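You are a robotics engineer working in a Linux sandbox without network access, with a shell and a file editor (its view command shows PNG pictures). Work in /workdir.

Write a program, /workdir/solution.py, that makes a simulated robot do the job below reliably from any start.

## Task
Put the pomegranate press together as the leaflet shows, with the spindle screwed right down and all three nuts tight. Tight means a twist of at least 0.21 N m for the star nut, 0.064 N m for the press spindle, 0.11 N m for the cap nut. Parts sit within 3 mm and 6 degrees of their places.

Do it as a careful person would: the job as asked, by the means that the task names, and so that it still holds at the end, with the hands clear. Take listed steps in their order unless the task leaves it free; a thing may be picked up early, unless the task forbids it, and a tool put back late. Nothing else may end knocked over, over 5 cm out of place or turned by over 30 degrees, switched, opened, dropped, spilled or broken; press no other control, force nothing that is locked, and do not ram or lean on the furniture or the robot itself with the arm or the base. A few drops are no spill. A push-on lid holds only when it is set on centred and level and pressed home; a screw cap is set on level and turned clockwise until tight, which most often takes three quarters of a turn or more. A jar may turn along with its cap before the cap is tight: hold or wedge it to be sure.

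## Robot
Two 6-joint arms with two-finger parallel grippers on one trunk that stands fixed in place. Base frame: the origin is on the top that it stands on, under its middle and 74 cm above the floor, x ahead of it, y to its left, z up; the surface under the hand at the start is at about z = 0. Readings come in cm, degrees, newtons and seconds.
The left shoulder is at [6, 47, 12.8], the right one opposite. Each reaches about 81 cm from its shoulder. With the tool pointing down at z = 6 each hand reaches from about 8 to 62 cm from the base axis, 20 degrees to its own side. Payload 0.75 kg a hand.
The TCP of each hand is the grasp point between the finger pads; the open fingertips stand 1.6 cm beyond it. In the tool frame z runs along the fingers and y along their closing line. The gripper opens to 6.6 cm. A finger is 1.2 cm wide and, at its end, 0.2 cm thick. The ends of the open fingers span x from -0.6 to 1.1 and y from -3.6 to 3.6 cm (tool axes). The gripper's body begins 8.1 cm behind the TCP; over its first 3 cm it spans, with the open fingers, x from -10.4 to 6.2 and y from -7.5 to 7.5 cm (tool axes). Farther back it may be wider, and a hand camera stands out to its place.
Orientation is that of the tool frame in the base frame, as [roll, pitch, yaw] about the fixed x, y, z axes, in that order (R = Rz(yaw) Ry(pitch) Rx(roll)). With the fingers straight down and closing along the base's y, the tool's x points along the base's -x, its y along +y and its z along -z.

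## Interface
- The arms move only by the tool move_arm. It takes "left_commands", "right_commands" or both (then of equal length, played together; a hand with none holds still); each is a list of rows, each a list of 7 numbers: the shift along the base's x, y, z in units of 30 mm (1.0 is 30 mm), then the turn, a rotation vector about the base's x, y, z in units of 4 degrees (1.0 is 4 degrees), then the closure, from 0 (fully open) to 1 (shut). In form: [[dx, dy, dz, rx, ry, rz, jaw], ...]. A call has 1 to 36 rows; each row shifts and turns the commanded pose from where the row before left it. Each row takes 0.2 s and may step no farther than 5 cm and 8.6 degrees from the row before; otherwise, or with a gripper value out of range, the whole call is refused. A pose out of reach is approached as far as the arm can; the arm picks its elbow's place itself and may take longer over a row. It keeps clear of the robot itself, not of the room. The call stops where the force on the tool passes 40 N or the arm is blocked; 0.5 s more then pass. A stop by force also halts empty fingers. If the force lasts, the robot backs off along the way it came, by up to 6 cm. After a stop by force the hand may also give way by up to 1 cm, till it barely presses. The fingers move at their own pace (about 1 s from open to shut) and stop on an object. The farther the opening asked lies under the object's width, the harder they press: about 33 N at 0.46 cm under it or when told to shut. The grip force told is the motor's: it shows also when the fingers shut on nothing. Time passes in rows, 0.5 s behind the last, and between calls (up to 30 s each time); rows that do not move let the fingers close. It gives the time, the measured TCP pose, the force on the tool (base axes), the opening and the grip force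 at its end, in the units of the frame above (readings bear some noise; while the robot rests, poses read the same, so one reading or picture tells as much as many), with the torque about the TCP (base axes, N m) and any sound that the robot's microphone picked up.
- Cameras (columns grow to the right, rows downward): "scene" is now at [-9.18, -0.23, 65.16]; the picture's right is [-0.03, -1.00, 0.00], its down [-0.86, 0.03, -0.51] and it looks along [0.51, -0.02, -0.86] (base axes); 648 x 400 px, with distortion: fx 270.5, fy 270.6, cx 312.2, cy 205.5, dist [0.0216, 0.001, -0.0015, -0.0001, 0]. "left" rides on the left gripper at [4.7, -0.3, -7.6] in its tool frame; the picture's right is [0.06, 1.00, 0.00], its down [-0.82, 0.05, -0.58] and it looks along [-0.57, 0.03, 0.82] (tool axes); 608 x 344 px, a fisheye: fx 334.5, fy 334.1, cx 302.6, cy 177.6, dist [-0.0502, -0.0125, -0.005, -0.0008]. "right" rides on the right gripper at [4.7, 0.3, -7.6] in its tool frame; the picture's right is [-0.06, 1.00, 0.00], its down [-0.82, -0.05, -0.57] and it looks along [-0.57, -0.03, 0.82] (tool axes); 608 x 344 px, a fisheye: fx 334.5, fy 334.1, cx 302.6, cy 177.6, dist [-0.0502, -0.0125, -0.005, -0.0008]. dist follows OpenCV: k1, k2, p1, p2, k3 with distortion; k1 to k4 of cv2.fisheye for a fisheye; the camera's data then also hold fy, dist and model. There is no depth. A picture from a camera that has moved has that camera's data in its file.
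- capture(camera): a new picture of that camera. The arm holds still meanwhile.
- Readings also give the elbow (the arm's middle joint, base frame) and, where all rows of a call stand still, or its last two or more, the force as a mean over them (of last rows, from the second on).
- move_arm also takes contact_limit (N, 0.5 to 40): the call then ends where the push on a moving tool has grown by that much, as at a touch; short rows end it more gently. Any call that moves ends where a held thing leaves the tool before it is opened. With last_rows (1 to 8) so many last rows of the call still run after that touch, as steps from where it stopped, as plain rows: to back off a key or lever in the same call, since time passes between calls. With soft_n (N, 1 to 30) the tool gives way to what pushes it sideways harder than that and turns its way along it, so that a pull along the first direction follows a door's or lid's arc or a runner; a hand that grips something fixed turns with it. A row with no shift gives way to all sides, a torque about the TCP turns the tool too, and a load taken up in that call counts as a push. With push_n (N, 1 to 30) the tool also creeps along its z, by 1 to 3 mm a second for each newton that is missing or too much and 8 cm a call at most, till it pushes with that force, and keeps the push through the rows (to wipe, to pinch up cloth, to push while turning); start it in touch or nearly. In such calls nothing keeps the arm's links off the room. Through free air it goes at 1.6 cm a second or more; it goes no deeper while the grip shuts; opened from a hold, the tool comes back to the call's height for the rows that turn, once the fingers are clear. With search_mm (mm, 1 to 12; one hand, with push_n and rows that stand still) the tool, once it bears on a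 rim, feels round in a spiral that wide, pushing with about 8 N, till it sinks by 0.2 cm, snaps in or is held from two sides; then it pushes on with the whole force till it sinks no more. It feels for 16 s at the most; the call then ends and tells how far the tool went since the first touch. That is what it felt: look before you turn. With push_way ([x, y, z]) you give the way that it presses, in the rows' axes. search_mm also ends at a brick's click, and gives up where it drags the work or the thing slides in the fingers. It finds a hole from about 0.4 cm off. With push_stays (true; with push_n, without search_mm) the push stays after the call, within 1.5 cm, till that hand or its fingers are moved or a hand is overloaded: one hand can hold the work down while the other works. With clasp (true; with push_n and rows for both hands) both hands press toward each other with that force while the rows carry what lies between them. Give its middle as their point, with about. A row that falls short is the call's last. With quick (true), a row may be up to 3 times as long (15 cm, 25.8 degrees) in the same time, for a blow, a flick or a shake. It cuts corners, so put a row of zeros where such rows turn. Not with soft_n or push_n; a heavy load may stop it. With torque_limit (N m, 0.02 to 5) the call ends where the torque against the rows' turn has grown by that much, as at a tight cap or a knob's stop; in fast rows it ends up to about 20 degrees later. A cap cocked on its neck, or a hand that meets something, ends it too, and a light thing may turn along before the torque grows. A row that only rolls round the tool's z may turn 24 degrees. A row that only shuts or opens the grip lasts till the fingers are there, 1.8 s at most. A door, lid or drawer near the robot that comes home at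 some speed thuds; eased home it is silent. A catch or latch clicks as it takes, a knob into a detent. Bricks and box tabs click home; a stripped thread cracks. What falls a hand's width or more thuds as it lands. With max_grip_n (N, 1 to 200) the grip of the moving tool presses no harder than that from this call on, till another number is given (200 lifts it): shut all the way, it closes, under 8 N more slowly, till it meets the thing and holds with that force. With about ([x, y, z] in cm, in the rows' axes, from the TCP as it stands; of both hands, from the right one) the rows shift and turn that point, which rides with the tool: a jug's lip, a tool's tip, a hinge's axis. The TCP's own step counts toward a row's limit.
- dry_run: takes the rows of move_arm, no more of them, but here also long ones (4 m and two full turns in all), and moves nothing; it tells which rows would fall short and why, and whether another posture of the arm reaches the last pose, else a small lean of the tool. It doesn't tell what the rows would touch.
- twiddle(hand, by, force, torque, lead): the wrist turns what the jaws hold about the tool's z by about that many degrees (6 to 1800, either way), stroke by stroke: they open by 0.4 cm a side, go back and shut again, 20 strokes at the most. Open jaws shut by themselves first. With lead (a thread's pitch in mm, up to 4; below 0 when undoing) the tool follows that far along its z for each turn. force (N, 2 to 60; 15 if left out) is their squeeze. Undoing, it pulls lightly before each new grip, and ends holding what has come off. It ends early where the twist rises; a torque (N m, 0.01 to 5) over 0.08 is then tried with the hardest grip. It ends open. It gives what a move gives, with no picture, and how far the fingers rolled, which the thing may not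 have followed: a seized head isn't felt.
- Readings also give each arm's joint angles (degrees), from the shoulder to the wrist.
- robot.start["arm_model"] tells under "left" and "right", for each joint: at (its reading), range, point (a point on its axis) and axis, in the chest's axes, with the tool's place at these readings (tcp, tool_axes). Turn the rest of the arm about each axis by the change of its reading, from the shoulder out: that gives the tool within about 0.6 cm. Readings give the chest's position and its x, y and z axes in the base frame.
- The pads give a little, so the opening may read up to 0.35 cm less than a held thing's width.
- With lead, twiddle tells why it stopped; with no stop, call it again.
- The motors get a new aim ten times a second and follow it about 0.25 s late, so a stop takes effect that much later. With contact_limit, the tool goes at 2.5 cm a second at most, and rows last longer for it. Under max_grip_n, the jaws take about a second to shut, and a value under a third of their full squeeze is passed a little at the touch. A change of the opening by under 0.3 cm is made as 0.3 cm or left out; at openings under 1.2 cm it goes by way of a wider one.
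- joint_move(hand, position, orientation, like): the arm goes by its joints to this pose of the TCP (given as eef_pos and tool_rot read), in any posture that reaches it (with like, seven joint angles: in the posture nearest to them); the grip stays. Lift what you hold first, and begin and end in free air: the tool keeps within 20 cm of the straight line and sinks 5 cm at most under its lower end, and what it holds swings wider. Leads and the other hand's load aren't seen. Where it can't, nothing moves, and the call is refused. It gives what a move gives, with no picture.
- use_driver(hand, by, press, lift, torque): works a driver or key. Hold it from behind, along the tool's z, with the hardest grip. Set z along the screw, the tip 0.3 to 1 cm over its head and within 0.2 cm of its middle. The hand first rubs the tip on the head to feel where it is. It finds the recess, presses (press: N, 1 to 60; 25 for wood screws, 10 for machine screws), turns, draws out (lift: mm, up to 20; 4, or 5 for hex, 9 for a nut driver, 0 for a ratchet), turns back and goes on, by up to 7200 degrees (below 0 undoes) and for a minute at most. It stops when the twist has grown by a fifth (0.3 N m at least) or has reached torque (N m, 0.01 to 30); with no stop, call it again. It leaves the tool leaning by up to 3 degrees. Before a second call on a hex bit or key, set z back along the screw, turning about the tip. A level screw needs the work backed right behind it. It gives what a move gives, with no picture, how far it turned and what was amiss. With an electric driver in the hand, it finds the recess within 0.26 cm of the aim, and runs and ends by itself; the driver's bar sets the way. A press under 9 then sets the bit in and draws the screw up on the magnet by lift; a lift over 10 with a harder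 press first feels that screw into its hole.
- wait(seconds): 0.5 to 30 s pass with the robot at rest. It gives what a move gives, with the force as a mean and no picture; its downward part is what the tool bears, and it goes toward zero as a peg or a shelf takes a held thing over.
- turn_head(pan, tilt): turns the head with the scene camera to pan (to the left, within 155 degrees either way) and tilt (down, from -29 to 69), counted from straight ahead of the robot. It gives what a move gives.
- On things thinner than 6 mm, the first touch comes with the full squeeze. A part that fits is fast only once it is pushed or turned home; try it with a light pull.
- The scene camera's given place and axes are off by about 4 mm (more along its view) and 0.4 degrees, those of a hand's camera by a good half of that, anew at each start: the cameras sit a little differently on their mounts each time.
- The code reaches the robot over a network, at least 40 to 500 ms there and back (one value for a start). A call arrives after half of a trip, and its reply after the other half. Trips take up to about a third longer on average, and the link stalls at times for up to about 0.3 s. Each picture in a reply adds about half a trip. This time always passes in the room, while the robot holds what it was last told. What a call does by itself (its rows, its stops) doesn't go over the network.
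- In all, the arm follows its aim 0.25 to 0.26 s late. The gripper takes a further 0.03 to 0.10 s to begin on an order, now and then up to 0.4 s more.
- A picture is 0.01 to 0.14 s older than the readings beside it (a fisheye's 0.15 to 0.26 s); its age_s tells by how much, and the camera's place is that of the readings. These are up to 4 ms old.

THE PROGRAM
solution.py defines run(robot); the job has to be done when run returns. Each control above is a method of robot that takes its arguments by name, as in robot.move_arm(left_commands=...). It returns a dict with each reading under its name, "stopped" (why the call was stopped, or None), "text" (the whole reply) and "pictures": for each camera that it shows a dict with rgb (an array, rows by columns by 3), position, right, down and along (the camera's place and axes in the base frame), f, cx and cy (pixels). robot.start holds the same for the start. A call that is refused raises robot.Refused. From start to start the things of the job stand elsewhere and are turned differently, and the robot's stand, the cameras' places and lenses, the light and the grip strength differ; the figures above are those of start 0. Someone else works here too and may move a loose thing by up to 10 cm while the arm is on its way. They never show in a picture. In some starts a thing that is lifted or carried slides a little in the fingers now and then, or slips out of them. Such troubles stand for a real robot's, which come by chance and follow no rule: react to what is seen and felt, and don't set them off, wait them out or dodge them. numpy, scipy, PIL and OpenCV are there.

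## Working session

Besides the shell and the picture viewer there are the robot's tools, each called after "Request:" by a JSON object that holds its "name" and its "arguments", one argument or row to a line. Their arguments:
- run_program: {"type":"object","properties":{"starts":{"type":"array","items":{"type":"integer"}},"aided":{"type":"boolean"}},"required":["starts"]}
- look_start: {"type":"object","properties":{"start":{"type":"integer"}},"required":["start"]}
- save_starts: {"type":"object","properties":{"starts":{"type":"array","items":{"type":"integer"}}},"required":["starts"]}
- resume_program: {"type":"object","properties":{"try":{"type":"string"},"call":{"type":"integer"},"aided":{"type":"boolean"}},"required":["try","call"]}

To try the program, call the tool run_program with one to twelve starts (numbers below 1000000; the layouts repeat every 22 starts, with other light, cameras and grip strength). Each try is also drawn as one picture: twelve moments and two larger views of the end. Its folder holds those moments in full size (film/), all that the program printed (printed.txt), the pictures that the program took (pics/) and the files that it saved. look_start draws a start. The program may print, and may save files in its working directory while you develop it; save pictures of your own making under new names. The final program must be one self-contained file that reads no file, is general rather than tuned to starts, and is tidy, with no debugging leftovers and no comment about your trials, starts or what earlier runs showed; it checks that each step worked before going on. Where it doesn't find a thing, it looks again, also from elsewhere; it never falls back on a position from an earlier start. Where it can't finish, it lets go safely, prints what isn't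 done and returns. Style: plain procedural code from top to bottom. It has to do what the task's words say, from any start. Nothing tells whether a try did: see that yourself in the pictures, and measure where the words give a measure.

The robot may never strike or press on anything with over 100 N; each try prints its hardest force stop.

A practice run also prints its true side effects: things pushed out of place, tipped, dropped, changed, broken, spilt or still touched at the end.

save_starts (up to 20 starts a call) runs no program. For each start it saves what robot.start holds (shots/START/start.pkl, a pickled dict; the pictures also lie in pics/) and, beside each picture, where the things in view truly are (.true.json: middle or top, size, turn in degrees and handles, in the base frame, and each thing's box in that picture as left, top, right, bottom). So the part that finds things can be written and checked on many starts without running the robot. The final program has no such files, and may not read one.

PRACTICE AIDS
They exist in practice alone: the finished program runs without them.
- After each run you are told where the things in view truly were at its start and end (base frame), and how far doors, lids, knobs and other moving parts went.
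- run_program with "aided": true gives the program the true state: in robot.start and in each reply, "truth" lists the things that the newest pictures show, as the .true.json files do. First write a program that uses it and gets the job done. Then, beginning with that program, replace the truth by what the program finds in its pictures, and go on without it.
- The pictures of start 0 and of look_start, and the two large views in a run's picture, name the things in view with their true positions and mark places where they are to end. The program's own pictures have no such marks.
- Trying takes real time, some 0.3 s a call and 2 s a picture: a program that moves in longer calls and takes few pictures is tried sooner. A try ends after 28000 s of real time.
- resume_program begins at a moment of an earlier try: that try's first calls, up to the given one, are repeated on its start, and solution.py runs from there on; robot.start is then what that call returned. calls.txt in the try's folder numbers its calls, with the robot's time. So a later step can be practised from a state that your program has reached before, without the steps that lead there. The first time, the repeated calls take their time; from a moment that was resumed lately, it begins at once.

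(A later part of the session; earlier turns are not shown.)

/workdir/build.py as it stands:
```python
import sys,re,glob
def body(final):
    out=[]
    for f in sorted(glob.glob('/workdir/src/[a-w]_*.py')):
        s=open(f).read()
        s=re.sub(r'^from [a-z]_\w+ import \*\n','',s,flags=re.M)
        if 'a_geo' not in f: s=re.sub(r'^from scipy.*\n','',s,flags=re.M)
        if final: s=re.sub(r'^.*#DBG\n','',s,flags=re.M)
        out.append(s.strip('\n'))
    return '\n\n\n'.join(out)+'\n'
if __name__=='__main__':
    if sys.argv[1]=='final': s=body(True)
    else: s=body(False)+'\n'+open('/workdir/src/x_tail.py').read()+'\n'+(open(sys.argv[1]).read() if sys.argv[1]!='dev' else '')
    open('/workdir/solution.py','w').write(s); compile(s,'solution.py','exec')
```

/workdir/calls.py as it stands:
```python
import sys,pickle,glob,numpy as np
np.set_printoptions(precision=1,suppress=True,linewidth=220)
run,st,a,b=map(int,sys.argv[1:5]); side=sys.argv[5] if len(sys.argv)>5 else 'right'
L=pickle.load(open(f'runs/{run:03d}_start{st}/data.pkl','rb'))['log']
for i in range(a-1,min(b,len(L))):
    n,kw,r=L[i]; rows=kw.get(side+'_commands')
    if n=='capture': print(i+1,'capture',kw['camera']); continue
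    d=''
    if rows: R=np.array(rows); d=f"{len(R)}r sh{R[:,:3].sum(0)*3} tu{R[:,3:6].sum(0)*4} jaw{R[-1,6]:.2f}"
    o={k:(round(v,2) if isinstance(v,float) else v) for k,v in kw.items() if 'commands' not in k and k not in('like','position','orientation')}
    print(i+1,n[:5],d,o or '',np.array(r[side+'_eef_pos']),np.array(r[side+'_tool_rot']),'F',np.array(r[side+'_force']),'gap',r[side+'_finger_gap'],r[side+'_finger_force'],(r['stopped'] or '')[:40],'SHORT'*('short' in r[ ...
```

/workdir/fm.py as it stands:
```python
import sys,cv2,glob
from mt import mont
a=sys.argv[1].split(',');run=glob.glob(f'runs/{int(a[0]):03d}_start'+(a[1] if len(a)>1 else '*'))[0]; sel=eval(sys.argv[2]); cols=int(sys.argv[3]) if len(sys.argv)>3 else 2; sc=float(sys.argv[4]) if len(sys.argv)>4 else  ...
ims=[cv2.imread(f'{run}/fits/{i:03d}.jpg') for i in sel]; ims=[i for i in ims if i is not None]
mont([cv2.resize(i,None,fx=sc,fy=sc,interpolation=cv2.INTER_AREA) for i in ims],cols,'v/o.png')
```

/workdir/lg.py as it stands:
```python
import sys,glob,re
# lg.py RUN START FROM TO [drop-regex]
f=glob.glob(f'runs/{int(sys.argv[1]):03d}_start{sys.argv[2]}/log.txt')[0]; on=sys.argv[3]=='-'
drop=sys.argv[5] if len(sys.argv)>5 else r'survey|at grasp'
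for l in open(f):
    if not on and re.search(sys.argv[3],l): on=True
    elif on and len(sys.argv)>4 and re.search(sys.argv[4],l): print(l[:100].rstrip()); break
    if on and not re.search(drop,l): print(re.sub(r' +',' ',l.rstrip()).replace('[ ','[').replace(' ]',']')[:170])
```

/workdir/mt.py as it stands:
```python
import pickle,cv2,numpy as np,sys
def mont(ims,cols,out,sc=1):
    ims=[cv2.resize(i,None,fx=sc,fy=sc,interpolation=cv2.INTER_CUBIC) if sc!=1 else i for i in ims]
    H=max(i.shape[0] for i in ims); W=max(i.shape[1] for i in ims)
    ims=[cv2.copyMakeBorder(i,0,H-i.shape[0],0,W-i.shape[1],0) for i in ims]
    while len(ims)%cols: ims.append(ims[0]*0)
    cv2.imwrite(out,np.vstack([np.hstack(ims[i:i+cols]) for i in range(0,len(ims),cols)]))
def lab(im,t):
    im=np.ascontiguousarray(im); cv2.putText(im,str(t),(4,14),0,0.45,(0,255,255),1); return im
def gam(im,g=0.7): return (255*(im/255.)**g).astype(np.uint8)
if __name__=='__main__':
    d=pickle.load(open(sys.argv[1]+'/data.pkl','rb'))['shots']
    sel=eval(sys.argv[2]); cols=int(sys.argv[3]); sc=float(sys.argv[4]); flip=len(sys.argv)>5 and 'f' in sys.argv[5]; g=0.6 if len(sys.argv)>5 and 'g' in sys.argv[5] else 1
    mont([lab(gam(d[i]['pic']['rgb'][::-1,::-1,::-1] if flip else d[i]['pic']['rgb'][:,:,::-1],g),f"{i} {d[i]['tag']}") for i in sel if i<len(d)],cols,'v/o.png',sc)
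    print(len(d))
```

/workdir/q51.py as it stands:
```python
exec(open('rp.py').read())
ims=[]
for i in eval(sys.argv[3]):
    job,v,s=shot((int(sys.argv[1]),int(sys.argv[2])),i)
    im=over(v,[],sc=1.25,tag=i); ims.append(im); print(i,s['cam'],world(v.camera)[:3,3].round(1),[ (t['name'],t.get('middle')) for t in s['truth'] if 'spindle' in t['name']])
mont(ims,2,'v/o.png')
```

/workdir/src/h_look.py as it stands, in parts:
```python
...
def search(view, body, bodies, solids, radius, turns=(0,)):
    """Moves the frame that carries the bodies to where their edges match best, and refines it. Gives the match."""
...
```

```bash
cd /workdir; python lg.py 055 413 '== washer 1' '== washer 2' | cut -c1-220 | head -30; python lg.py 055 413 '== spindle' '== grip' | cut -c1-220 | head -120
```

```text
== washer 1 call 440 shot 104 t=1079.7
 grasp 2.01
 look 0.14 0.03 [-2.74 -0.53 -0.01] 0
Trouble: the washer 2 is not where it was seen.
 ? call 443 shot 105 t 1090.2 est [48.99 -51.15 1.63] [([45.8, -49.8, 1.6], 0), ([48.6, -50.5, 1.6], 0)]
 grasp 2.0
 look 0.44 0.89 [-2.04 0.39 -0.04] 0
 look 0.4 0.89 [0.02 0.01 -0.01] 0
 look 0.42 0.3 [0.03 0.01 0.] 0
 gap 1.46 33.3
 held 0.44 14 [0.01 -0. 0.01 0. -0. -0.06]
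 line up 0.45 [0.44 -0. 1.29 0.1 -179.92 0.]
 held 0.34 14 [-0. -0. 0.01 -0.01 -0.01 -0.14]
 est-true (mid) [-0.03 -0.02 0.01] tilt 0.4 0.0 yaw
 down 0.8 0.13 0.82 [-0.02 -0.] [-5.0, -4.3, -0.3]
 held 0.3 40 [-0. -0. -0.01 -0. -0.01 -0.01]
 threaded 0.3 [-0.69 -0.69] 2.4 | true [6.78 0.04 18.3] tilt 2 yaw -8 base [35.7 -14.9 -92.]
 down 0.3 0 0.45 [-0.04 -0.04] [4.7, 3.8, 2.9]
 held 0.21 45 [0. -0. -0.03 0. 0.51 0.11]
 threaded 0.21 [-1.09 -1.09] 0.7 | true [6.78 0.04 17.9] tilt 0 yaw -8 base [35.7 -14.9 -92.]
 seated 0.30@-0.06 0.31@0.08 0.20@0.66 [0. 0.05] | true [6.78 0.04 17.6] tilt 0 yaw -7 base [35.7 -14.9 -92.]
== washer 2 call 470 shot 114 t=1154.1
== spindle call 787 shot 152 t=1906.4
 grasp 3.0
 look 0.49 0.94 [-0.31 0.35 0.05] -34
 look 0.45 0.96 [-0.06 0.06 0.01] 0
 look 0.41 0.95 [0.02 0.01 0.] 0
 gap 5.54 18.0
 held 0.41 56 [0.01 -0. 0. -0.03 0.12 0.06]
 line up 0.43 [0.29 -0. 1.25 -0.09 -179.79 -0.04]
 held 0.41 56 [0. -0. -0. 0.01 0.02 0.05]
 est-true (mid) [-0.14 -0.11 0.15] tilt 0.7 1.0 yaw
 down 1.5 0.13 1.72 [-0. 0.03] [-1.2, -0.4, 0.4]
 down 1.2 0 1.39 [-0.11 -0.08] [6.9, 9.4, 2.8]
 keying 1.29 1.19 -0.1 0.03
 keying 1.29 1.19 -0.2 -0.01
 keying 1.29 1.18 -0.4 0.01
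 keying 1.29 1.1 -0.2 -0.0
 keying 1.29 1.08 -0.4 0.03
 keying 1.29 1.1 -0.1 -0.0
 keying 1.29 1.1 -0.2 -0.0
 keying 1.29 1.08 -0.5 0.1
 keying 1.29 1.12 -0.4 0.01
 keying 1.29 1.15 -0.1 0.03
 keying 1.29 1.18 -0.2 0.06
 keying 1.29 1.18 -0.1 0.02
 keying 1.29 1.22 0.1 0.05
 keying 1.29 1.26 -0.3 0.03
 keying 1.29 1.27 0.1 0.03
 keying 1.29 1.29 -0.0 0.05
 keying 1.29 1.3 -0.1 0.01
 keying 1.29 1.31 0.3 0.03
 keying 1.29 1.32 -0.2 0.09
 keying 1.29 1.38 0.1 0.08
 keying 1.29 1.43 -0.1 0.05
 keying 1.29 1.44 -0.1 0.09
 keying 1.29 1.44 -6.8 0.02
 keying 1.29 1.39 -0.3 0.07
 keying 1.29 1.38 -0.1 0.05
 keying 1.29 1.34 -0.0 0.04
 keying 1.29 1.32 0.0 -0.03
 down -0.3 0 1.06 [0.06 -0.23] [7.7, 8.2, 8.1]
 down -0.3 0.22 1.05 [0.05 -0.24] [-0.1, -1.0, 6.3]
 down -0.3 0.33 1.05 [0.06 -0.25] [-0.8, -0.2, 8.6]
 down -0.3 0.45 1.01 [0.04 -0.28] [-0.9, -0.1, 5.6]
Trouble: the grip does not go over the square.
 ? call 843 shot 157 t 2220.7 est [35.71 -15.33 20.8] [([35.8, -15.1, 21.9], 1)]
 held 0.43 8 [0.01 0. 0.16 -0.02 -0.12 2.36]
 grasp 3.0
 look 0.03 0.0 [0.79 2.09 -0.] -1
Trouble: the grip is not where it was seen.
 ? call 859 shot 160 t 2268.4 est [14.48 -12.49 0.04] [([19.0, -6.1, 0.0], 0)]
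 grasp 3.0
 look 0.43 0.93 [0.14 0.35 0.1] -30
 look 0.41 0.94 [0.02 0. 0.01] 0
 look 0.38 0.93 [-0.08 0.01 0.03] 0
 gap 5.54 19.5
 held 0.39 56 [0.02 -0. -0. -0.21 0.01 -0.1]
 line up 0.45 [0.28 -0. 1.25 0.16 -179.9 -0.33]
 held 0.41 56 [-0. -0. 0. -0.11 0.01 0.02]
 est-true (mid) [-0.09 -0.07 0.12] tilt 0.3 1.0 yaw
 down 1.5 0.13 1.38 [-0. 0.] [-0.3, -0.5, 1.5]
 down 1.2 0 1.28 [-0.08 0.04] [6.3, 7.3, 3.6]
 keying 1.15 1.08 -0.1 -0.01
 keying 1.15 1.07 0.4 0.04
 keying 1.15 1.05 0.2 0.02
 keying 1.15 1.04 0.1 0.04
 keying 1.15 1.02 0.1 -0.01
 keying 1.15 0.68 0.0 0.01
 down -0.3 0 0.51 [0. -0.12] [7.7, 9.2, 6.4]
 down -0.3 0.22 0.13 [0.03 -0.15] [-4.2, -3.5, -1.7]
 seated 0.46@0.08 0.36@0.09 0.14@0.81 [-0.16 0.01] | true [-0.12 0.1 19.8] tilt 0 yaw 95 base [35.7 -14.9 -92.]
== grip call 897 shot 167 t=2414.0
```

```bash
cd /workdir; cat src/e_parts.py | sed -n 1,175p | grep -n -i -E "washer|ROD|THREAD_END" ; cat > q61.py <<'EOF'
import glob,re,sys
import numpy as np
n=0;bad=0
for f in sorted(glob.glob('runs/03[78]_start*/log.txt')+glob.glob('runs/04[137]_start*/log.txt')+glob.glob('runs/055_start*/log.txt')):
    L=open(f).read().split('\n')
    cur=''
    for i,l in enumerate(L):
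        if l.startswith('=='): cur=l
        if (cur.startswith('== bar') or cur.startswith('== washer 1')) and 'est-true' in l:
            n+=1
            d=L[i+1]; th=L[i+3] if 'threaded' in L[i+3] else ''
            m=re.search(r'threaded ([\d.]+) \[.*?\] ([\d.]+) \| true \[(.*?)\] tilt (\d+)',th)
            ok = m and float(m[2])<25 and int(m[4])<20 and 'down 0.3' in L[i+4]
            if not ok:
                bad+=1
                print(f[5:18],cur[3:11],l[17:50],'|',d[8:60],'|',th[12:80])
print(n,bad)
EOF
python q61.py
```

```text
4:RODS, ROD_TOP, THREAD_END = (-6.8, 6.8), 19.0, 17.3
7:RACK_PLACES = {"tube": [(x, 0, 0.8) for x in PEGS], "washer": [(x, 0, 1.57) for x in RIDGES], "spindle": [(0, 0, 0.8)]}
48:    rod = [(1.3, 1.4), (1, 2.4), (1, 6.2), (0.39, 6.2), (0.39, 18.8), (0.27, ROD_TOP), (0, ROD_TOP)]
49:    for x in RODS:
50:        add_lathe(shape, rod, (x, 0))
52:        add_ring(shape, 0.27, ROD_TOP, (x, 0), 10)
56:        shape.posts += [(x, 0, 1, 6.2), (x, 0, 0.4, ROD_TOP)]
64:    for x in RODS:
77:    for x, radius in ((RODS[0], 0.475), (0, 0.68), (RODS[1], 0.475)):
165:    "washer": turned([(0.44, 0), (0.8, 0), (0.8, 0.18), (0.44, 0.18)],
173:ROUND = ("cup", "catcher", "disc", "basket", "plunger", "tube", "washer", "cap")
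037_start219/ bar call [ 0.03  0.13 -0.07] tilt 0.2 1.0  | 0.8 0.13 1.44 [ 0.02 -0.09] [-4.4, -3.9, 6.0] | 
038_start235/ bar call [-0.1   0.04  0.05] tilt 0.1 1.0  | 0.8 0.13 1.51 [-0.02 -0.04] [-1.8, -3.8, 6.5] | 
038_start236/ bar call [-0.02 -0.02  0.02] tilt 0.5 0.0  | 0.8 0.13 1.18 [-0.   -0.04] [-2.1, -3.2, 0.2] | 
038_start238/ bar call [ 0.05 -0.14 -0.08] tilt 0.4 1.0  | 0.8 0.13 0.83 [0.03 0.07] [1.8, 4.8, 10.0] | 0.26 [-0.1 -0.1] 1.7 | true [-6.81  0.15 18.61] tilt 26 yaw 23 base 
038_start239/ washer 1 [-0.14  0.04 -0.06] tilt 0.2 0.0  | 0.8 0.13 1.37 [-0.11 -0.02] [0.3, 0.4, 8.1] | 
038_start240/ bar call [-0.01 -0.03 -0.1 ] tilt 0.3 1.0  | 0.8 0.13 0.54 [-0.06  0.09] [1.1, 0.7, 1.2] | 0.12 [-0.96 -0.96] 1.7 | true [-6.71 -0.08 18.1 ] tilt 2 yaw 83 base
038_start240/ bar call [-0.04  0.06 -0.4 ] tilt 0.4 20.0 | 0.8 0.13 1.2 [ 0.   -0.04] [-5.0, -6.5, 0.3] | 
041_start269/ washer 1 [-0.07 -0.09 -0.13] tilt 0.1 0.0  | 0.8 0.13 1.22 [0.05 0.05] [-3.0, -3.5, 8.9] | 
041_start277/ washer 1 [ 0.01 -0.05  0.01] tilt 0.1 0.0  | 0.8 0.13 1.07 [-0.01  0.03] [-5.2, -5.0, 1.9] | 0.3 [-0.42 -0.42] 2.4 | true [ 6.77  0.01 18.6 ] tilt 3 yaw 175 base
043_start269/ washer 1 [-0.11 -0.07 -0.1 ] tilt 0.4 0.0  | 0.8 0.13 1.37 [-0.05 -0.05] [-2.4, -2.8, 4.0] | 
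043_start299/ bar call [ 0.07  0.   -0.04] tilt 0.4 0.0  | 0.8 0.13 1.19 [-0.02 -0.01] [-1.4, -2.1, 1.3] | 
043_start304/ washer 1 [-0.01 -0.01 -0.15] tilt 0.2 0.0  | 0.8 0.13 0.62 [-0.02  0.06] [-3.8, -3.9, -1.6] | 0.25 [-0.81 -0.81] 52.4 | true [ 6.9   0.03 18.2 ] tilt 2 yaw -119 b
043_start304/ washer 1 [ 0.08 -0.04 -0.05] tilt 0.1 1.0  | 0.8 0.13 1.13 [0.04 0.13] [-0.5, -2.1, 4.8] | 0.19 [-0.28 -0.28] 27.2 | true [ 6.92 -0.07 18.72] tilt 32 yaw -100 
047_start404/ bar call [-0.1  -0.02 -0.08] tilt 0.0 0.0  | 0.8 0.13 1.38 [-0.13 -0.  ] [2.1, 3.4, 12.7] | 
047_start405/ bar call [ 0.06  0.07 -0.07] tilt 0.3 1.0  | 0.8 0.13 1.2 [-0.03  0.05] [-3.2, -3.9, -1.3] | 
047_start405/ bar call [ 0.03  0.05 -0.08] tilt 0.1 1.0  | 0.8 0.13 0.66 [-0.04  0.02] [-4.1, -6.0, 0.0] | 0.23 [-0.9 -0.9] 31.4 | true [-6.84 -0.03 18.3 ] tilt 5 yaw 176 base
047_start405/ washer 1 [ 0.01 -0.03 -0.11] tilt 0.6 1.0  | 0.8 0.13 0.7 [-0.03  0.02] [-2.5, -3.2, -1.0] | 0.29 [-0.88 -0.88] 41.3 | true [ 6.69  0.06 18.3 ] tilt 2 yaw -110 b
047_start407/ bar call [-0.14  0.13 -0.04] tilt 0.1 0.0  | 0.8 0.13 1.07 [-0.04 -0.07] [1.4, 2.7, 3.2] | 0.4 [-0.43 -0.43] 0.8 | true [-6.73 -0.04 18.7 ] tilt 1 yaw 55 base 
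047_start410/ bar call [-0.01 -0.02 -0.03] tilt 0.3 0.0  | 0.8 0.13 0.63 [ 0.06 -0.03] [-4.0, -5.7, -1.2] | 0.18 [-1. -1.] 50.2 | true [-6.82 -0.08 18.2 ] tilt 2 yaw 10 base [ 
055_start412/ bar call [-0.15 -0.05  0.03] tilt 0.1 0.0  | 0.8 0.13 0.69 [-0.02 -0.05] [-0.9, -1.3, 1.9] | 0.15 [-0.8 -0.8] 1.8 | true [-6.68  0.07 18.2 ] tilt 1 yaw -11 base 
055_start417/ washer 1 [-0.05  0.09 -0.09] tilt 0.4 1.0  | 0.8 0.13 0.89 [ 0.04 -0.06] [-3.6, -4.0, 3.9] | 0.28 [-0.64 -0.64] 57.8 | true [ 7.21 -0.24 19.2 ] tilt 90 yaw 105 b
055_start605/ bar call [-0.03  0.06 -0.16] tilt 0.5 1.0  | 0.8 0.13 1.26 [-0.08 -0.03] [-4.1, -4.0, -1.1] | 
055_start605/ washer 1 [ 0.16  0.08 -0.1 ] tilt 0.3 0.0  | 0.8 0.13 0.63 [-0.13  0.06] [-3.6, -3.4, -0.6] | 0.26 [-0.91 -0.91] 40.8 | true [ 6.69  0.06 18.3 ] tilt 2 yaw -38 ba
174 23
```

```bash
cd /workdir; python fm.py 2>&1 | head -3; python q51.py 055 417 '[105,106,107]'; python calls.py 055 417 415 428 | cut -c1-220
```

```text
Traceback (most recent call last):
  File "/workdir/fm.py", line 3, in <module>
    a=sys.argv[1].split(',');run=glob.glob(f'runs/{int(a[0]):03d}_start'+(a[1] if len(a)>1 else '*'))[0]; sel=eval(sys.argv[2]); cols=int(sys.argv[3]) if len(sys.argv)>3 else 2; sc=float(sys.argv[4]) if len(sys.argv)>4 else .75
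105 right [ 21.7 -13.4  29.6] [('press spindle', None)]
106 right [ 21.6 -13.6  28.8] [('press spindle', None)]
107 right [ 21.8 -13.   27.2] [('press spindle', None)]
415 move_ 2r sh[0. 0. 0.] tu[0. 0. 0.] jaw1.00 {'max_grip_n': 200} [ 41.9 -50.    2.7] [-179.6   -1.7  166.1] F [-0.3  0.1 -0.5] gap 1.45 19.8  
416 move_ 7r sh[ 0.  -0.   1.5] tu[ 0.1 -0.   0.1] jaw1.00  [ 42.  -50.    4.1] [-179.8   -1.8  166. ] F [ 3.1 -0.1 -0.9] gap 1.45 20.0  
417 move_ 34r sh[-19.7  30.7  17.6] tu[ -1.6  -0.2 -65.5] jaw1.00  [ 22.7 -19.2  21.6] [-178.5    1.1  100.5] F [ 0.3  0.4 -1.5] gap 1.45 20.1  
418 capture right
419 move_ 7r sh[-0.  -0.  -1.1] tu[ 0.3  0.1 -0.1] jaw1.00  [ 22.6 -19.3  20.8] [-178.8    0.7  100.5] F [ 0.3 -0.4 -0.9] gap 1.45 19.9  
420 capture right
421 move_ 5r sh[ 0.   0.1 -0.4] tu[-0.8  0.3  0. ] jaw1.00  [ 22.6 -19.3  20.4] [-178.3    1.5  100.6] F [0.8 1.2 1.9] gap 1.45 19.8  
422 move_ 5r sh[ 0.   0.  -0.1] tu[-0.1 -0.   0.1] jaw1.00  [ 22.6 -19.2  20.3] [-178.4    1.4  100.6] F [ 0.2 -0.9 -0.9] gap 1.45 19.9  
423 move_ 35r sh[ 0.1  0.1 -1.5] tu[-2.8  1.5 -0.1] jaw1.00  [ 22.6 -19.2  19.4] [-176.6    3.1  100.6] F [-3.6 -4.   3.9] gap 0.9 20.4  
424 capture right
425 move_ 9r sh[-0.1 -0.   3. ] tu[ 0.9 -0.1  0.1] jaw1.00  [ 22.6 -19.1  21.6] [-176.5    3.3  100.6] F [0.5 2.2 2.4] gap 0.0 15.9 stopped in row 6 (right hand): the held  
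426 move_ 2r sh[0. 0. 0.] tu[0. 0. 0.] jaw0.82 {'max_grip_n': 200} [ 22.6 -19.1  21.6] [-176.5    3.3  100.6] F [0.7 2.8 1.8] gap 1.2 0.0  
427 move_ 32r sh[  3.8 -35.2   5.6] tu[ 6.2 -1.5 60.9] jaw0.82  [ 26.3 -54.4  27.4] [179.1  -2.1 161.6] F [-2.8  1.  -2.5] gap 1.2 0.0  
428 turn_  {'pan': 0, 'tilt': 56} [ 26.3 -54.4  27.4] [179.1  -2.  161.6] F [-3.3  1.9 -2. ] gap 1.2 0.2  
```

View /workdir/v/o.png

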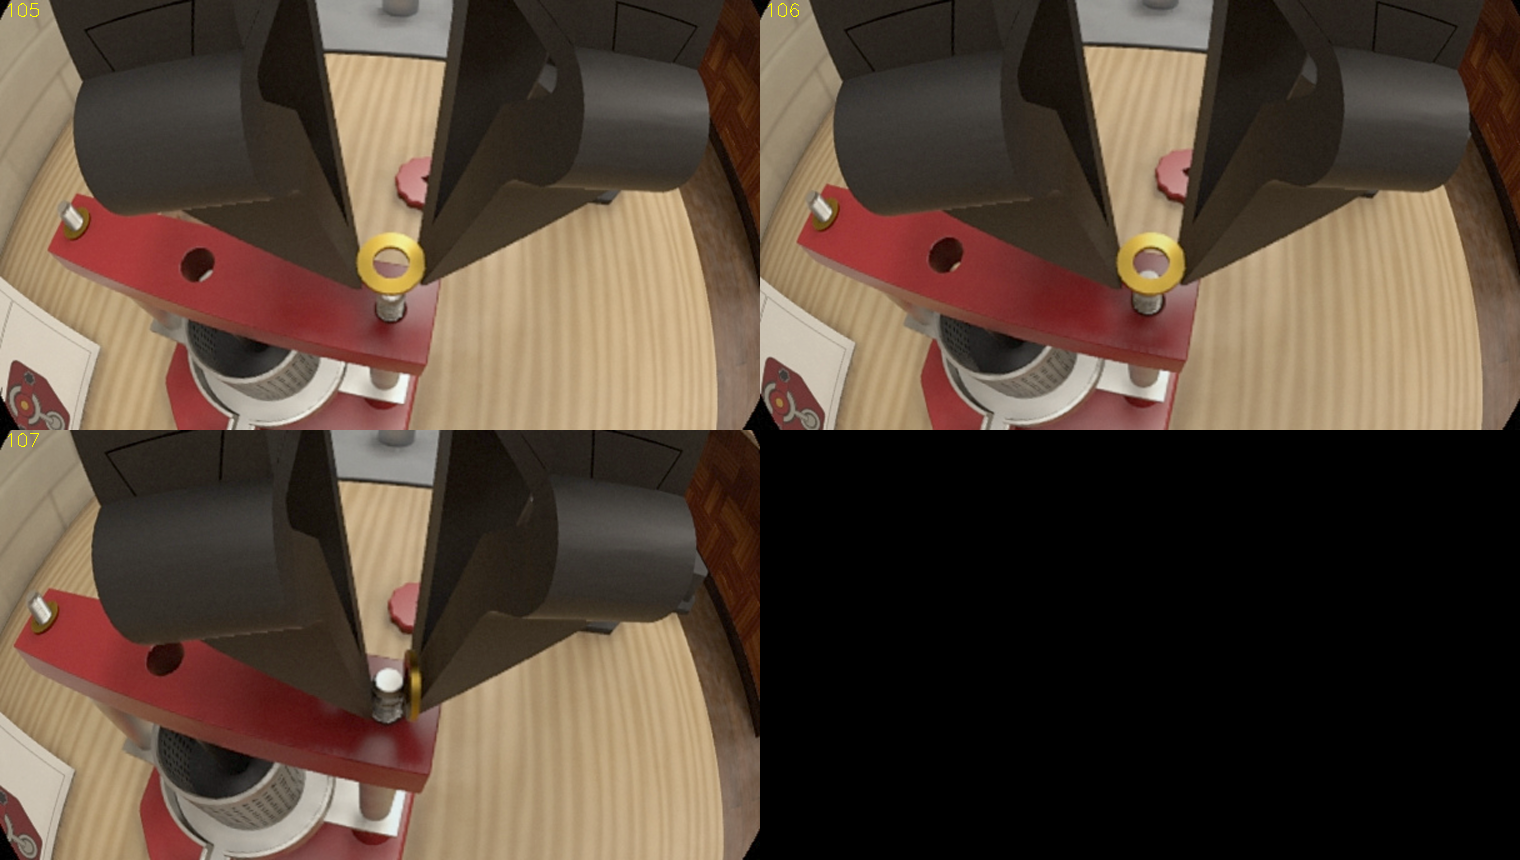

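```bash
cd /workdir; cat q51.py; cat fm.py; cat rp.py; ls runs/055_start417/ | head -20; ls runs/055_start417/pics | sed -n 205,225p
```

```text
exec(open('rp.py').read())
ims=[]
for i in eval(sys.argv[3]):
    job,v,s=shot((int(sys.argv[1]),int(sys.argv[2])),i)
    im=over(v,[],sc=1.25,tag=i); ims.append(im); print(i,s['cam'],world(v.camera)[:3,3].round(1),[ (t['name'],t.get('middle')) for t in s['truth'] if 'spindle' in t['name']])
mont(ims,2,'v/o.png')
import sys,cv2,glob
from mt import mont
a=sys.argv[1].split(',');run=glob.glob(f'runs/{int(a[0]):03d}_start'+(a[1] if len(a)>1 else '*'))[0]; sel=eval(sys.argv[2]); cols=int(sys.argv[3]) if len(sys.argv)>3 else 2; sc=float(sys.argv[4]) if len(sys.argv)>4 else .75
ims=[cv2.imread(f'{run}/fits/{i:03d}.jpg') for i in sel]; ims=[i for i in ims if i is not None]
mont([cv2.resize(i,None,fx=sc,fy=sc,interpolation=cv2.INTER_AREA) for i in ims],cols,'v/o.png')
import sys,pickle,glob
exec(open('/workdir/build.py').read().split("if __name__")[0])
exec(body(False)); exec(open('/workdir/src/x_tail.py').read())
def rdir(n): return glob.glob(f'/workdir/runs/{n:03d}_*' if isinstance(n,int) else f'/workdir/runs/{n[0]:03d}_start{n[1]}')[0]
def load(n): return pickle.load(open(rdir(n)+'/data.pkl','rb'))
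def state(n,name): return thaw(open(rdir(n)+f'/state_{name}.pkl','rb').read())
def shot(n,i):
    "job (as it was when the picture was taken), view and record of a recorded picture"
    s=pickle.load(open(rdir(n)+f'/shots/{i:03d}.pkl','rb')); p=s['pic']; p['rgb']=cv2.imdecode(p['rgb'],1); job=thaw(s['job'])
    job.robot=Record(capture=lambda camera:{'pictures':{camera:p}},truth=s['truth'],known=truth_things(s['truth']))
    v=make_view(p,frame(shifted(camera_pose(p),job.head_shift)),job.wood["scene"]) if s['cam']=='scene' else hand_view(job,job.arms[s['cam']])
    return job,v,s
from mt import mont
def over(view,bodies,solids=(),sc=1.5,crop=False,tag=''):
    im=cv2.resize((255*(view.rgb[:,:,::-1]/255.)**.75).astype(np.uint8),None,fx=sc,fy=sc,interpolation=cv2.INTER_CUBIC); P=[]
    for b in bodies:
        e=visible_edges(view,b,list(bodies)+list(solids))
        if not len(e.index): continue
        find_edges(e,2); w=edge_errors(e,1.0)[2]; P.append((e.pixels+.5)*sc-.5)
        for p,ww in zip(P[-1],w): cv2.circle(im,tuple(np.round(p*16).astype(int)),16,(0,255,0) if ww>.15 else (255,0,255),-1,cv2.LINE_AA,4)
    if crop and P:
        P=np.vstack(P); a=np.maximum(P.min(0)-25,0).astype(int); b=(P.max(0)+25).astype(int); im=im[a[1]:b[1],a[0]:b[0]]
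    im=im[::-1,::-1].copy() if view.lens.fisheye else im
    cv2.putText(im,str(tag),(4,16),0,.6,(0,255,255),1); return im
def dimfit(sights,P,Sg,reaches=(4,3,2,2,1.5)):
    "bodies with .make(P) are rebuilt; frames with sigma are free"
    keys=list(Sg); P0=dict(P); free=[]
    for view,bodies,_ in sights:
        for f in chain(view.camera)+[g for b in bodies for g in chain(b)]:
            if f.sigma.any() and not any(f is g for g in free): free.append(f)
    allb={id(b):b for _,bs,os_ in sights for b in bs+os_ if hasattr(b,'make')}
    sigma=np.r_[np.maximum(np.concatenate([f.sigma for f in free]),1e-5),[Sg[k] for k in keys]]
    for reach in reaches:
      for tol in reach*np.array([.6,.4]):
        made={}
        for b in allb.values():
            if b.make not in made: made[b.make]=[b.make(P)]+[b.make({**P,k:P[k]+.01}) for k in keys]
            b.shape=made[b.make][0]
        H=np.diag(sigma**-2.); pull=H@np.r_[np.concatenate([as_six(inv(f.prior)@f.T) for f in free]),[P[k]-P0[k] for k in keys]]
        for view,bodies,others in sights:
            for b in bodies:
                e=visible_edges(view,b,bodies+others)
                if not len(e.index): continue
                find_edges(e,reach); placed,err,w,g=edge_errors(e,tol); J=edge_jacobian(e,placed,g,free); K=np.zeros((len(err),len(keys)))
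                if hasattr(b,'make'):
                    T=world(b); eye=apply(inv(T),world(view.camera)[:3,3])
                    for j,sh in enumerate(made[b.make][1:]): K[:,j]=(((edges_seen_from(sh,eye)[0][e.index]-e.points)@T[:3,:3].T)*g).sum(1)/.01
                J=np.c_[J,K]; W=J.T*w/tol**2; H+=W@J; pull+=W@err
        st=np.linalg.solve(H,-pull)
        for i,f in enumerate(free): f.T=f.T@from_six(st[6*i:6*i+6])
        for j,k in enumerate(keys): P[k]+=st[6*len(free)+j]
    sd=np.sqrt(np.diag(np.linalg.inv(H)))[6*len(free):]
    print({k:f'{P[k]:.3f}~{s:.3f}' for k,s in zip(keys,sd)})
search=_search
def truly(*a): return ""
calls.txt
data.pkl
film
film.png
fits
log.txt
pics
printed.txt
shots
solution.py
state_bar.pkl
state_basket.pkl
state_catcher.pkl
state_cup.pkl
state_disc.pkl
state_pan.pkl
state_plunger.pkl
state_ready.pkl
state_t425.pkl
state_t437.pkl
317_right.json
317_right.png
321_right.json
321_right.png
323_right.json
323_right.png
328_right.json
328_right.png
330_right.json
330_right.png
349_right.json
349_right.png
352_right.json
352_right.png
356_right.json
356_right.png
359_right.json
359_right.png
364_right.json
364_right.png
366_right.json
```

```bash
cd /workdir; cat src/g_move.py; cat e16.py
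```

```text
from f_room import *
# ---------------------------------------------------------------- moving the arms

FULL_GAP = 6.6
JOINT_PLAY = np.array([0.1, 1.0, 0.4, 0.13, 0.18, 0.16])
BEARS_WEIGHT = np.array([0, 1, 1, 0, 0, 0])
MISS_WEIGHTS = np.array([1, 1, 0.3, 0.02, 0.02, 0.1])


class Trouble(Exception):
    """A step did not work; the job goes on by trying it afresh."""


def new_arm(start, side):
    T = read_pose(start, side)
    return Record(side=side, q=inverse(side, T, np.inf), hand=frame(T), aim=T, aim_known=False,
                  jaw=0.0, gap=start[side + "_finger_gap"], load=None, load_gap=0.0,
                  errors=np.zeros(12), mount=inv(T) @ camera_pose(start["pictures"][side]), calibrated=False,
                  sag=np.array([0, 0.8, 0.3, 0, 0, 0]), play=JOINT_PLAY.copy())


def is_keyed(thing):
    return thing.kind in ("pan", "bar")


def may_lie_askew(thing):
    return thing.kind not in ("spindle", "washer")


def turn_on_seat(thing):
    turn = yaw_of(inv(thing.holder.T) @ world(thing))
    return round(turn / thing.spec.turn) * thing.spec.turn if is_keyed(thing) else turn


def is_over_seat(thing):
    return norm((inv(thing.holder.T) @ world(thing))[:2, 3] - thing.seat[:2]) < 0.8


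def put_on_seat(thing):
    thing.T, thing.parent = raised(flat(*thing.seat, turn_on_seat(thing)), thing.spec.slack), thing.holder


def command(job, name, **arguments):
    """Calls the robot and takes over its readings."""
    try:
        job.reply = getattr(job.robot, name)(**arguments)
    except job.robot.Refused as refusal:
        raise Trouble(f"{name} was refused: {refusal}")
    for side, arm in job.arms.items():
        arm.q = inverse(side, read_pose(job.reply, side), np.inf)
        arm.gap = job.reply[side + "_finger_gap"]
        arm.hand.T = hand_pose(arm)
    for arm in job.arms.values():
        if arm.load is not None and (arm.gap < 0.5 * arm.load_gap or "left the tool" in (job.reply["stopped"] or "")):
            raise lose_load(arm)
    return job.reply


def lose_load(arm):
    """A part that slips out over its seat is looked for there first."""
    thing, arm.load = arm.load, None
    if is_over_seat(thing):
        put_on_seat(thing)
    else:
        thing.T, thing.parent, thing.seen = flat(*world(thing)[:2, 3]), None, False
        thing.fallen = may_lie_askew(thing)
    lose_aim(arm)
    return Trouble(f"the {thing.name} slipped out of the fingers")


def lose_aim(arm):
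    """The robot has chosen its commanded pose itself; it lies near the pose that was reached."""
    arm.aim, arm.aim_known = forward(arm.side, arm.q - np.maximum(arm.sag - arm.play, 0) * BEARS_WEIGHT), False


def regain_aim(job, arm):
    """Gives the arm a known commanded pose again, with its elbow clearly bent upward. Only in free air."""
    bend = max(20 - arm.q[2], 0) * np.array([0, -0.5, 1, 0, -0.5, 0])
    q = np.clip(arm.q + bend - arm.sag * BEARS_WEIGHT, JOINT_LOW, JOINT_HIGH)
    aim, like = forward(arm.side, q), np.array(job.reply[arm.side + "_joint angles"], float)
    angles, like[[1, 3, 5]] = Rotation.from_matrix(aim[:3, :3]).as_euler("xyz", degrees=True), q[[1, 2, 4]]
    try:
        command(job, "joint_move", hand=arm.side, position=aim[:3, 3].tolist(), orientation=angles.tolist(),
                like=like.tolist())
    except Trouble:
        return
    arm.aim, arm.aim_known, arm.sag = aim, True, arm.sag * BEARS_WEIGHT


def play(job, arm, rows, **options):
    """False if the robot stopped or fell short."""
    for k in range(0, len(rows), 36):
        reply = command(job, "move_arm", **{arm.side + "_commands": rows[k:k + 36]}, **options)
        if reply["stopped"] or "short" in reply["text"]:
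            lose_aim(arm)
            return False
    return True


def send(job, arm, poses, **options):
    """Plays these commanded poses."""
    rows = []
    for T in poses:
        shift, turn = (T - arm.aim)[:3, 3], rotvec(T @ inv(arm.aim))
        parts = int(max(norm(shift) / 4.8, norm(turn) / 8.3)) + 1
        rows += [[*map(float, np.r_[shift / 3, turn / 4] / parts), float(arm.jaw)]] * parts
        arm.aim = T
    return play(job, arm, rows, **options)


def roll(job, arm, degrees, **options):
    """Turns the tool about its own axis. Above zero screws in."""
    count = int(abs(degrees) / (23 if arm.aim_known else 8.3)) + 1
    row = [0.0, 0.0, 0.0, *map(float, arm.aim[:3, 2] * degrees / count / 4), float(arm.jaw)]
    arm.aim = arm.aim @ spin(degrees)
    return play(job, arm, [row] * count, **options)


def follow(job, arm, path, free=True, **options):
    """Drives through the motor angles, aiming beyond them by what each joint's friction holds back."""
    ways = [np.zeros(6)]
    for step in np.diff([arm.q] + path, axis=0):
        ways.append(np.clip(ways[-1] + step / 0.04, -1, 1))
    aims = [q - arm.sag + way * arm.play for q, way in zip([arm.q] + path, [ways[1], *ways[1:]])]
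    aims += [aims[-1]] * 2 + [path[-1] - arm.sag] * free
    done = send(job, arm, [forward(arm.side, q) for q in aims], **options)
    if done and free:
        surprise = (arm.q - path[-1]) * (np.abs(ways[-1]) == 1)
        arm.sag += surprise * np.maximum(0.6 * BEARS_WEIGHT, 0.1 if arm.aim_known else 0.5)
        arm.play -= surprise * ways[-1] * (0.05 + 0.15 * BEARS_WEIGHT)
        arm.play = np.clip(arm.play, 0.4 * JOINT_PLAY, 2.5 * JOINT_PLAY)
    return done


def relax(job, arm):
    """Aims at the middle of the joints' play, so that the arm neither presses nor creeps."""
    send(job, arm, [forward(arm.side, arm.q - arm.sag)])


def miss(arm, goal, point=(0, 0, 0), q=None):
    now = true_pose(arm, arm.q if q is None else q)
    return np.r_[apply(goal, point) - apply(now, point), rotvec(goal @ inv(now))]


def fine_step(arm, goal, point):
    """The turns of the shoulder and the wrist that bring a point of the tool to its place nearby.

    The friction of the waist and the elbow would throw the point sideways, so they rest."""
    fine, step = [1, 3, 4, 5], np.zeros(6)
    for _ in range(2):
        error = miss(arm, goal, point, arm.q + step)
        J = np.array([error - miss(arm, goal, point, arm.q + step + np.eye(6)[j] * 0.1) for j in fine]) / 0.1
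        step[fine] += np.linalg.lstsq(J.T * MISS_WEIGHTS[:, None], error * MISS_WEIGHTS, rcond=0.02)[0]
    return step


def settle(job, arm, goal, point=(0, 0, 0), tolerance=0.05):
    """Brings a point of the tool to its place."""
    for attempt in range(7):
        error = miss(arm, goal, point)
        if norm(error * MISS_WEIGHTS) < tolerance * max(1, 0.35 * attempt):
            return True
        if norm(error[:2]) > 0.3 or abs(error[2]) > 0.6 or norm(error[3:5]) > 0.8:
            q = motor_angles(arm, goal)
        else:
            step = fine_step(arm, goal, point)
            q = arm.q + np.clip(step, -1, 1) * (np.abs(step) > (0, 0.1, 0, 0.05, 0.05, 0.15))
        if q is None or not follow(job, arm, [q]):
            break
    return False


def slide(job, arm, goal, step=1.0, **options):
    """A straight move of the tool."""
    path = line_path(arm, hand_pose(arm), goal, step)
    if path is None:
        raise Trouble("a straight move is out of reach")
    return follow(job, arm, path, **options)


def travel(job, arm, goal):
    """A move through free air, round whatever is in the way."""
    for _ in range(3):
        room = surroundings(job, arm)
        drifted = not arm.aim_known or norm(arm.sag * (1 - BEARS_WEIGHT)) > 0.3
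        if drifted and clearance(room, hand_pose(arm)) > 2.0:
            regain_aim(job, arm)
        margins = (1.8, 0.9) if arm.calibrated else (3.5, 2.5)
        path = plan(arm, room, goal, margins[0]) or plan(arm, room, goal, margins[1])
        if path is None:
            break
        if follow(job, arm, path):
            return
    raise Trouble("no free way to a pose")


def approach(job, arm, goal):
    """A straight move where that is free, else one round what is in the way."""
    room, path = surroundings(job, arm), line_path(arm, hand_pose(arm), goal)
    if path is not None and all(clearance(room, true_pose(arm, q)) > 0.4 for q in path):
        follow(job, arm, path)
    else:
        travel(job, arm, goal)


def rise(job, arm, height):
    """Lifts the tool straight up, as far as it reaches."""
    goal = raised(hand_pose(arm), height)
    while line_path(arm, hand_pose(arm), goal) is None and miss(arm, goal)[2] > 0.5:
        goal = raised(goal, -0.3)
    for _ in range(3):
        slide(job, arm, goal, 0.6)
        if miss(arm, goal)[2] < 0.4:
            break


def park(job, arm):
    sign = np.sign(SHOULDER[arm.side][1])
    goal = tool_pose((27, 54 * sign, 27), 18 * sign)
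    if norm(miss(arm, goal)[:3]) > 3:
        travel(job, arm, goal)


def set_gap(job, arm, gap, force=200):
    if gap == FULL_GAP and arm.jaw == 0:
        return
    arm.jaw = float(np.clip(1 - gap / FULL_GAP, 0, 1))
    for _ in range(4):
        before = arm.gap
        send(job, arm, [arm.aim] * 2, max_grip_n=force)
        if abs(arm.gap - gap) < 0.12 or abs(arm.gap - before) < 0.03:
            break
def exp(robot):
    job=restore(robot,'043_start302','t205'); job.reply=robot.start
    free_hands(job); look_round(job)
    while not job.things['disc'].done:
        if not keep_trying(job,fit_next_part): break
        mark(job,[n for n in STEPS if job.things[n].done][-1])
def run(robot): logged(exp,robot)
```

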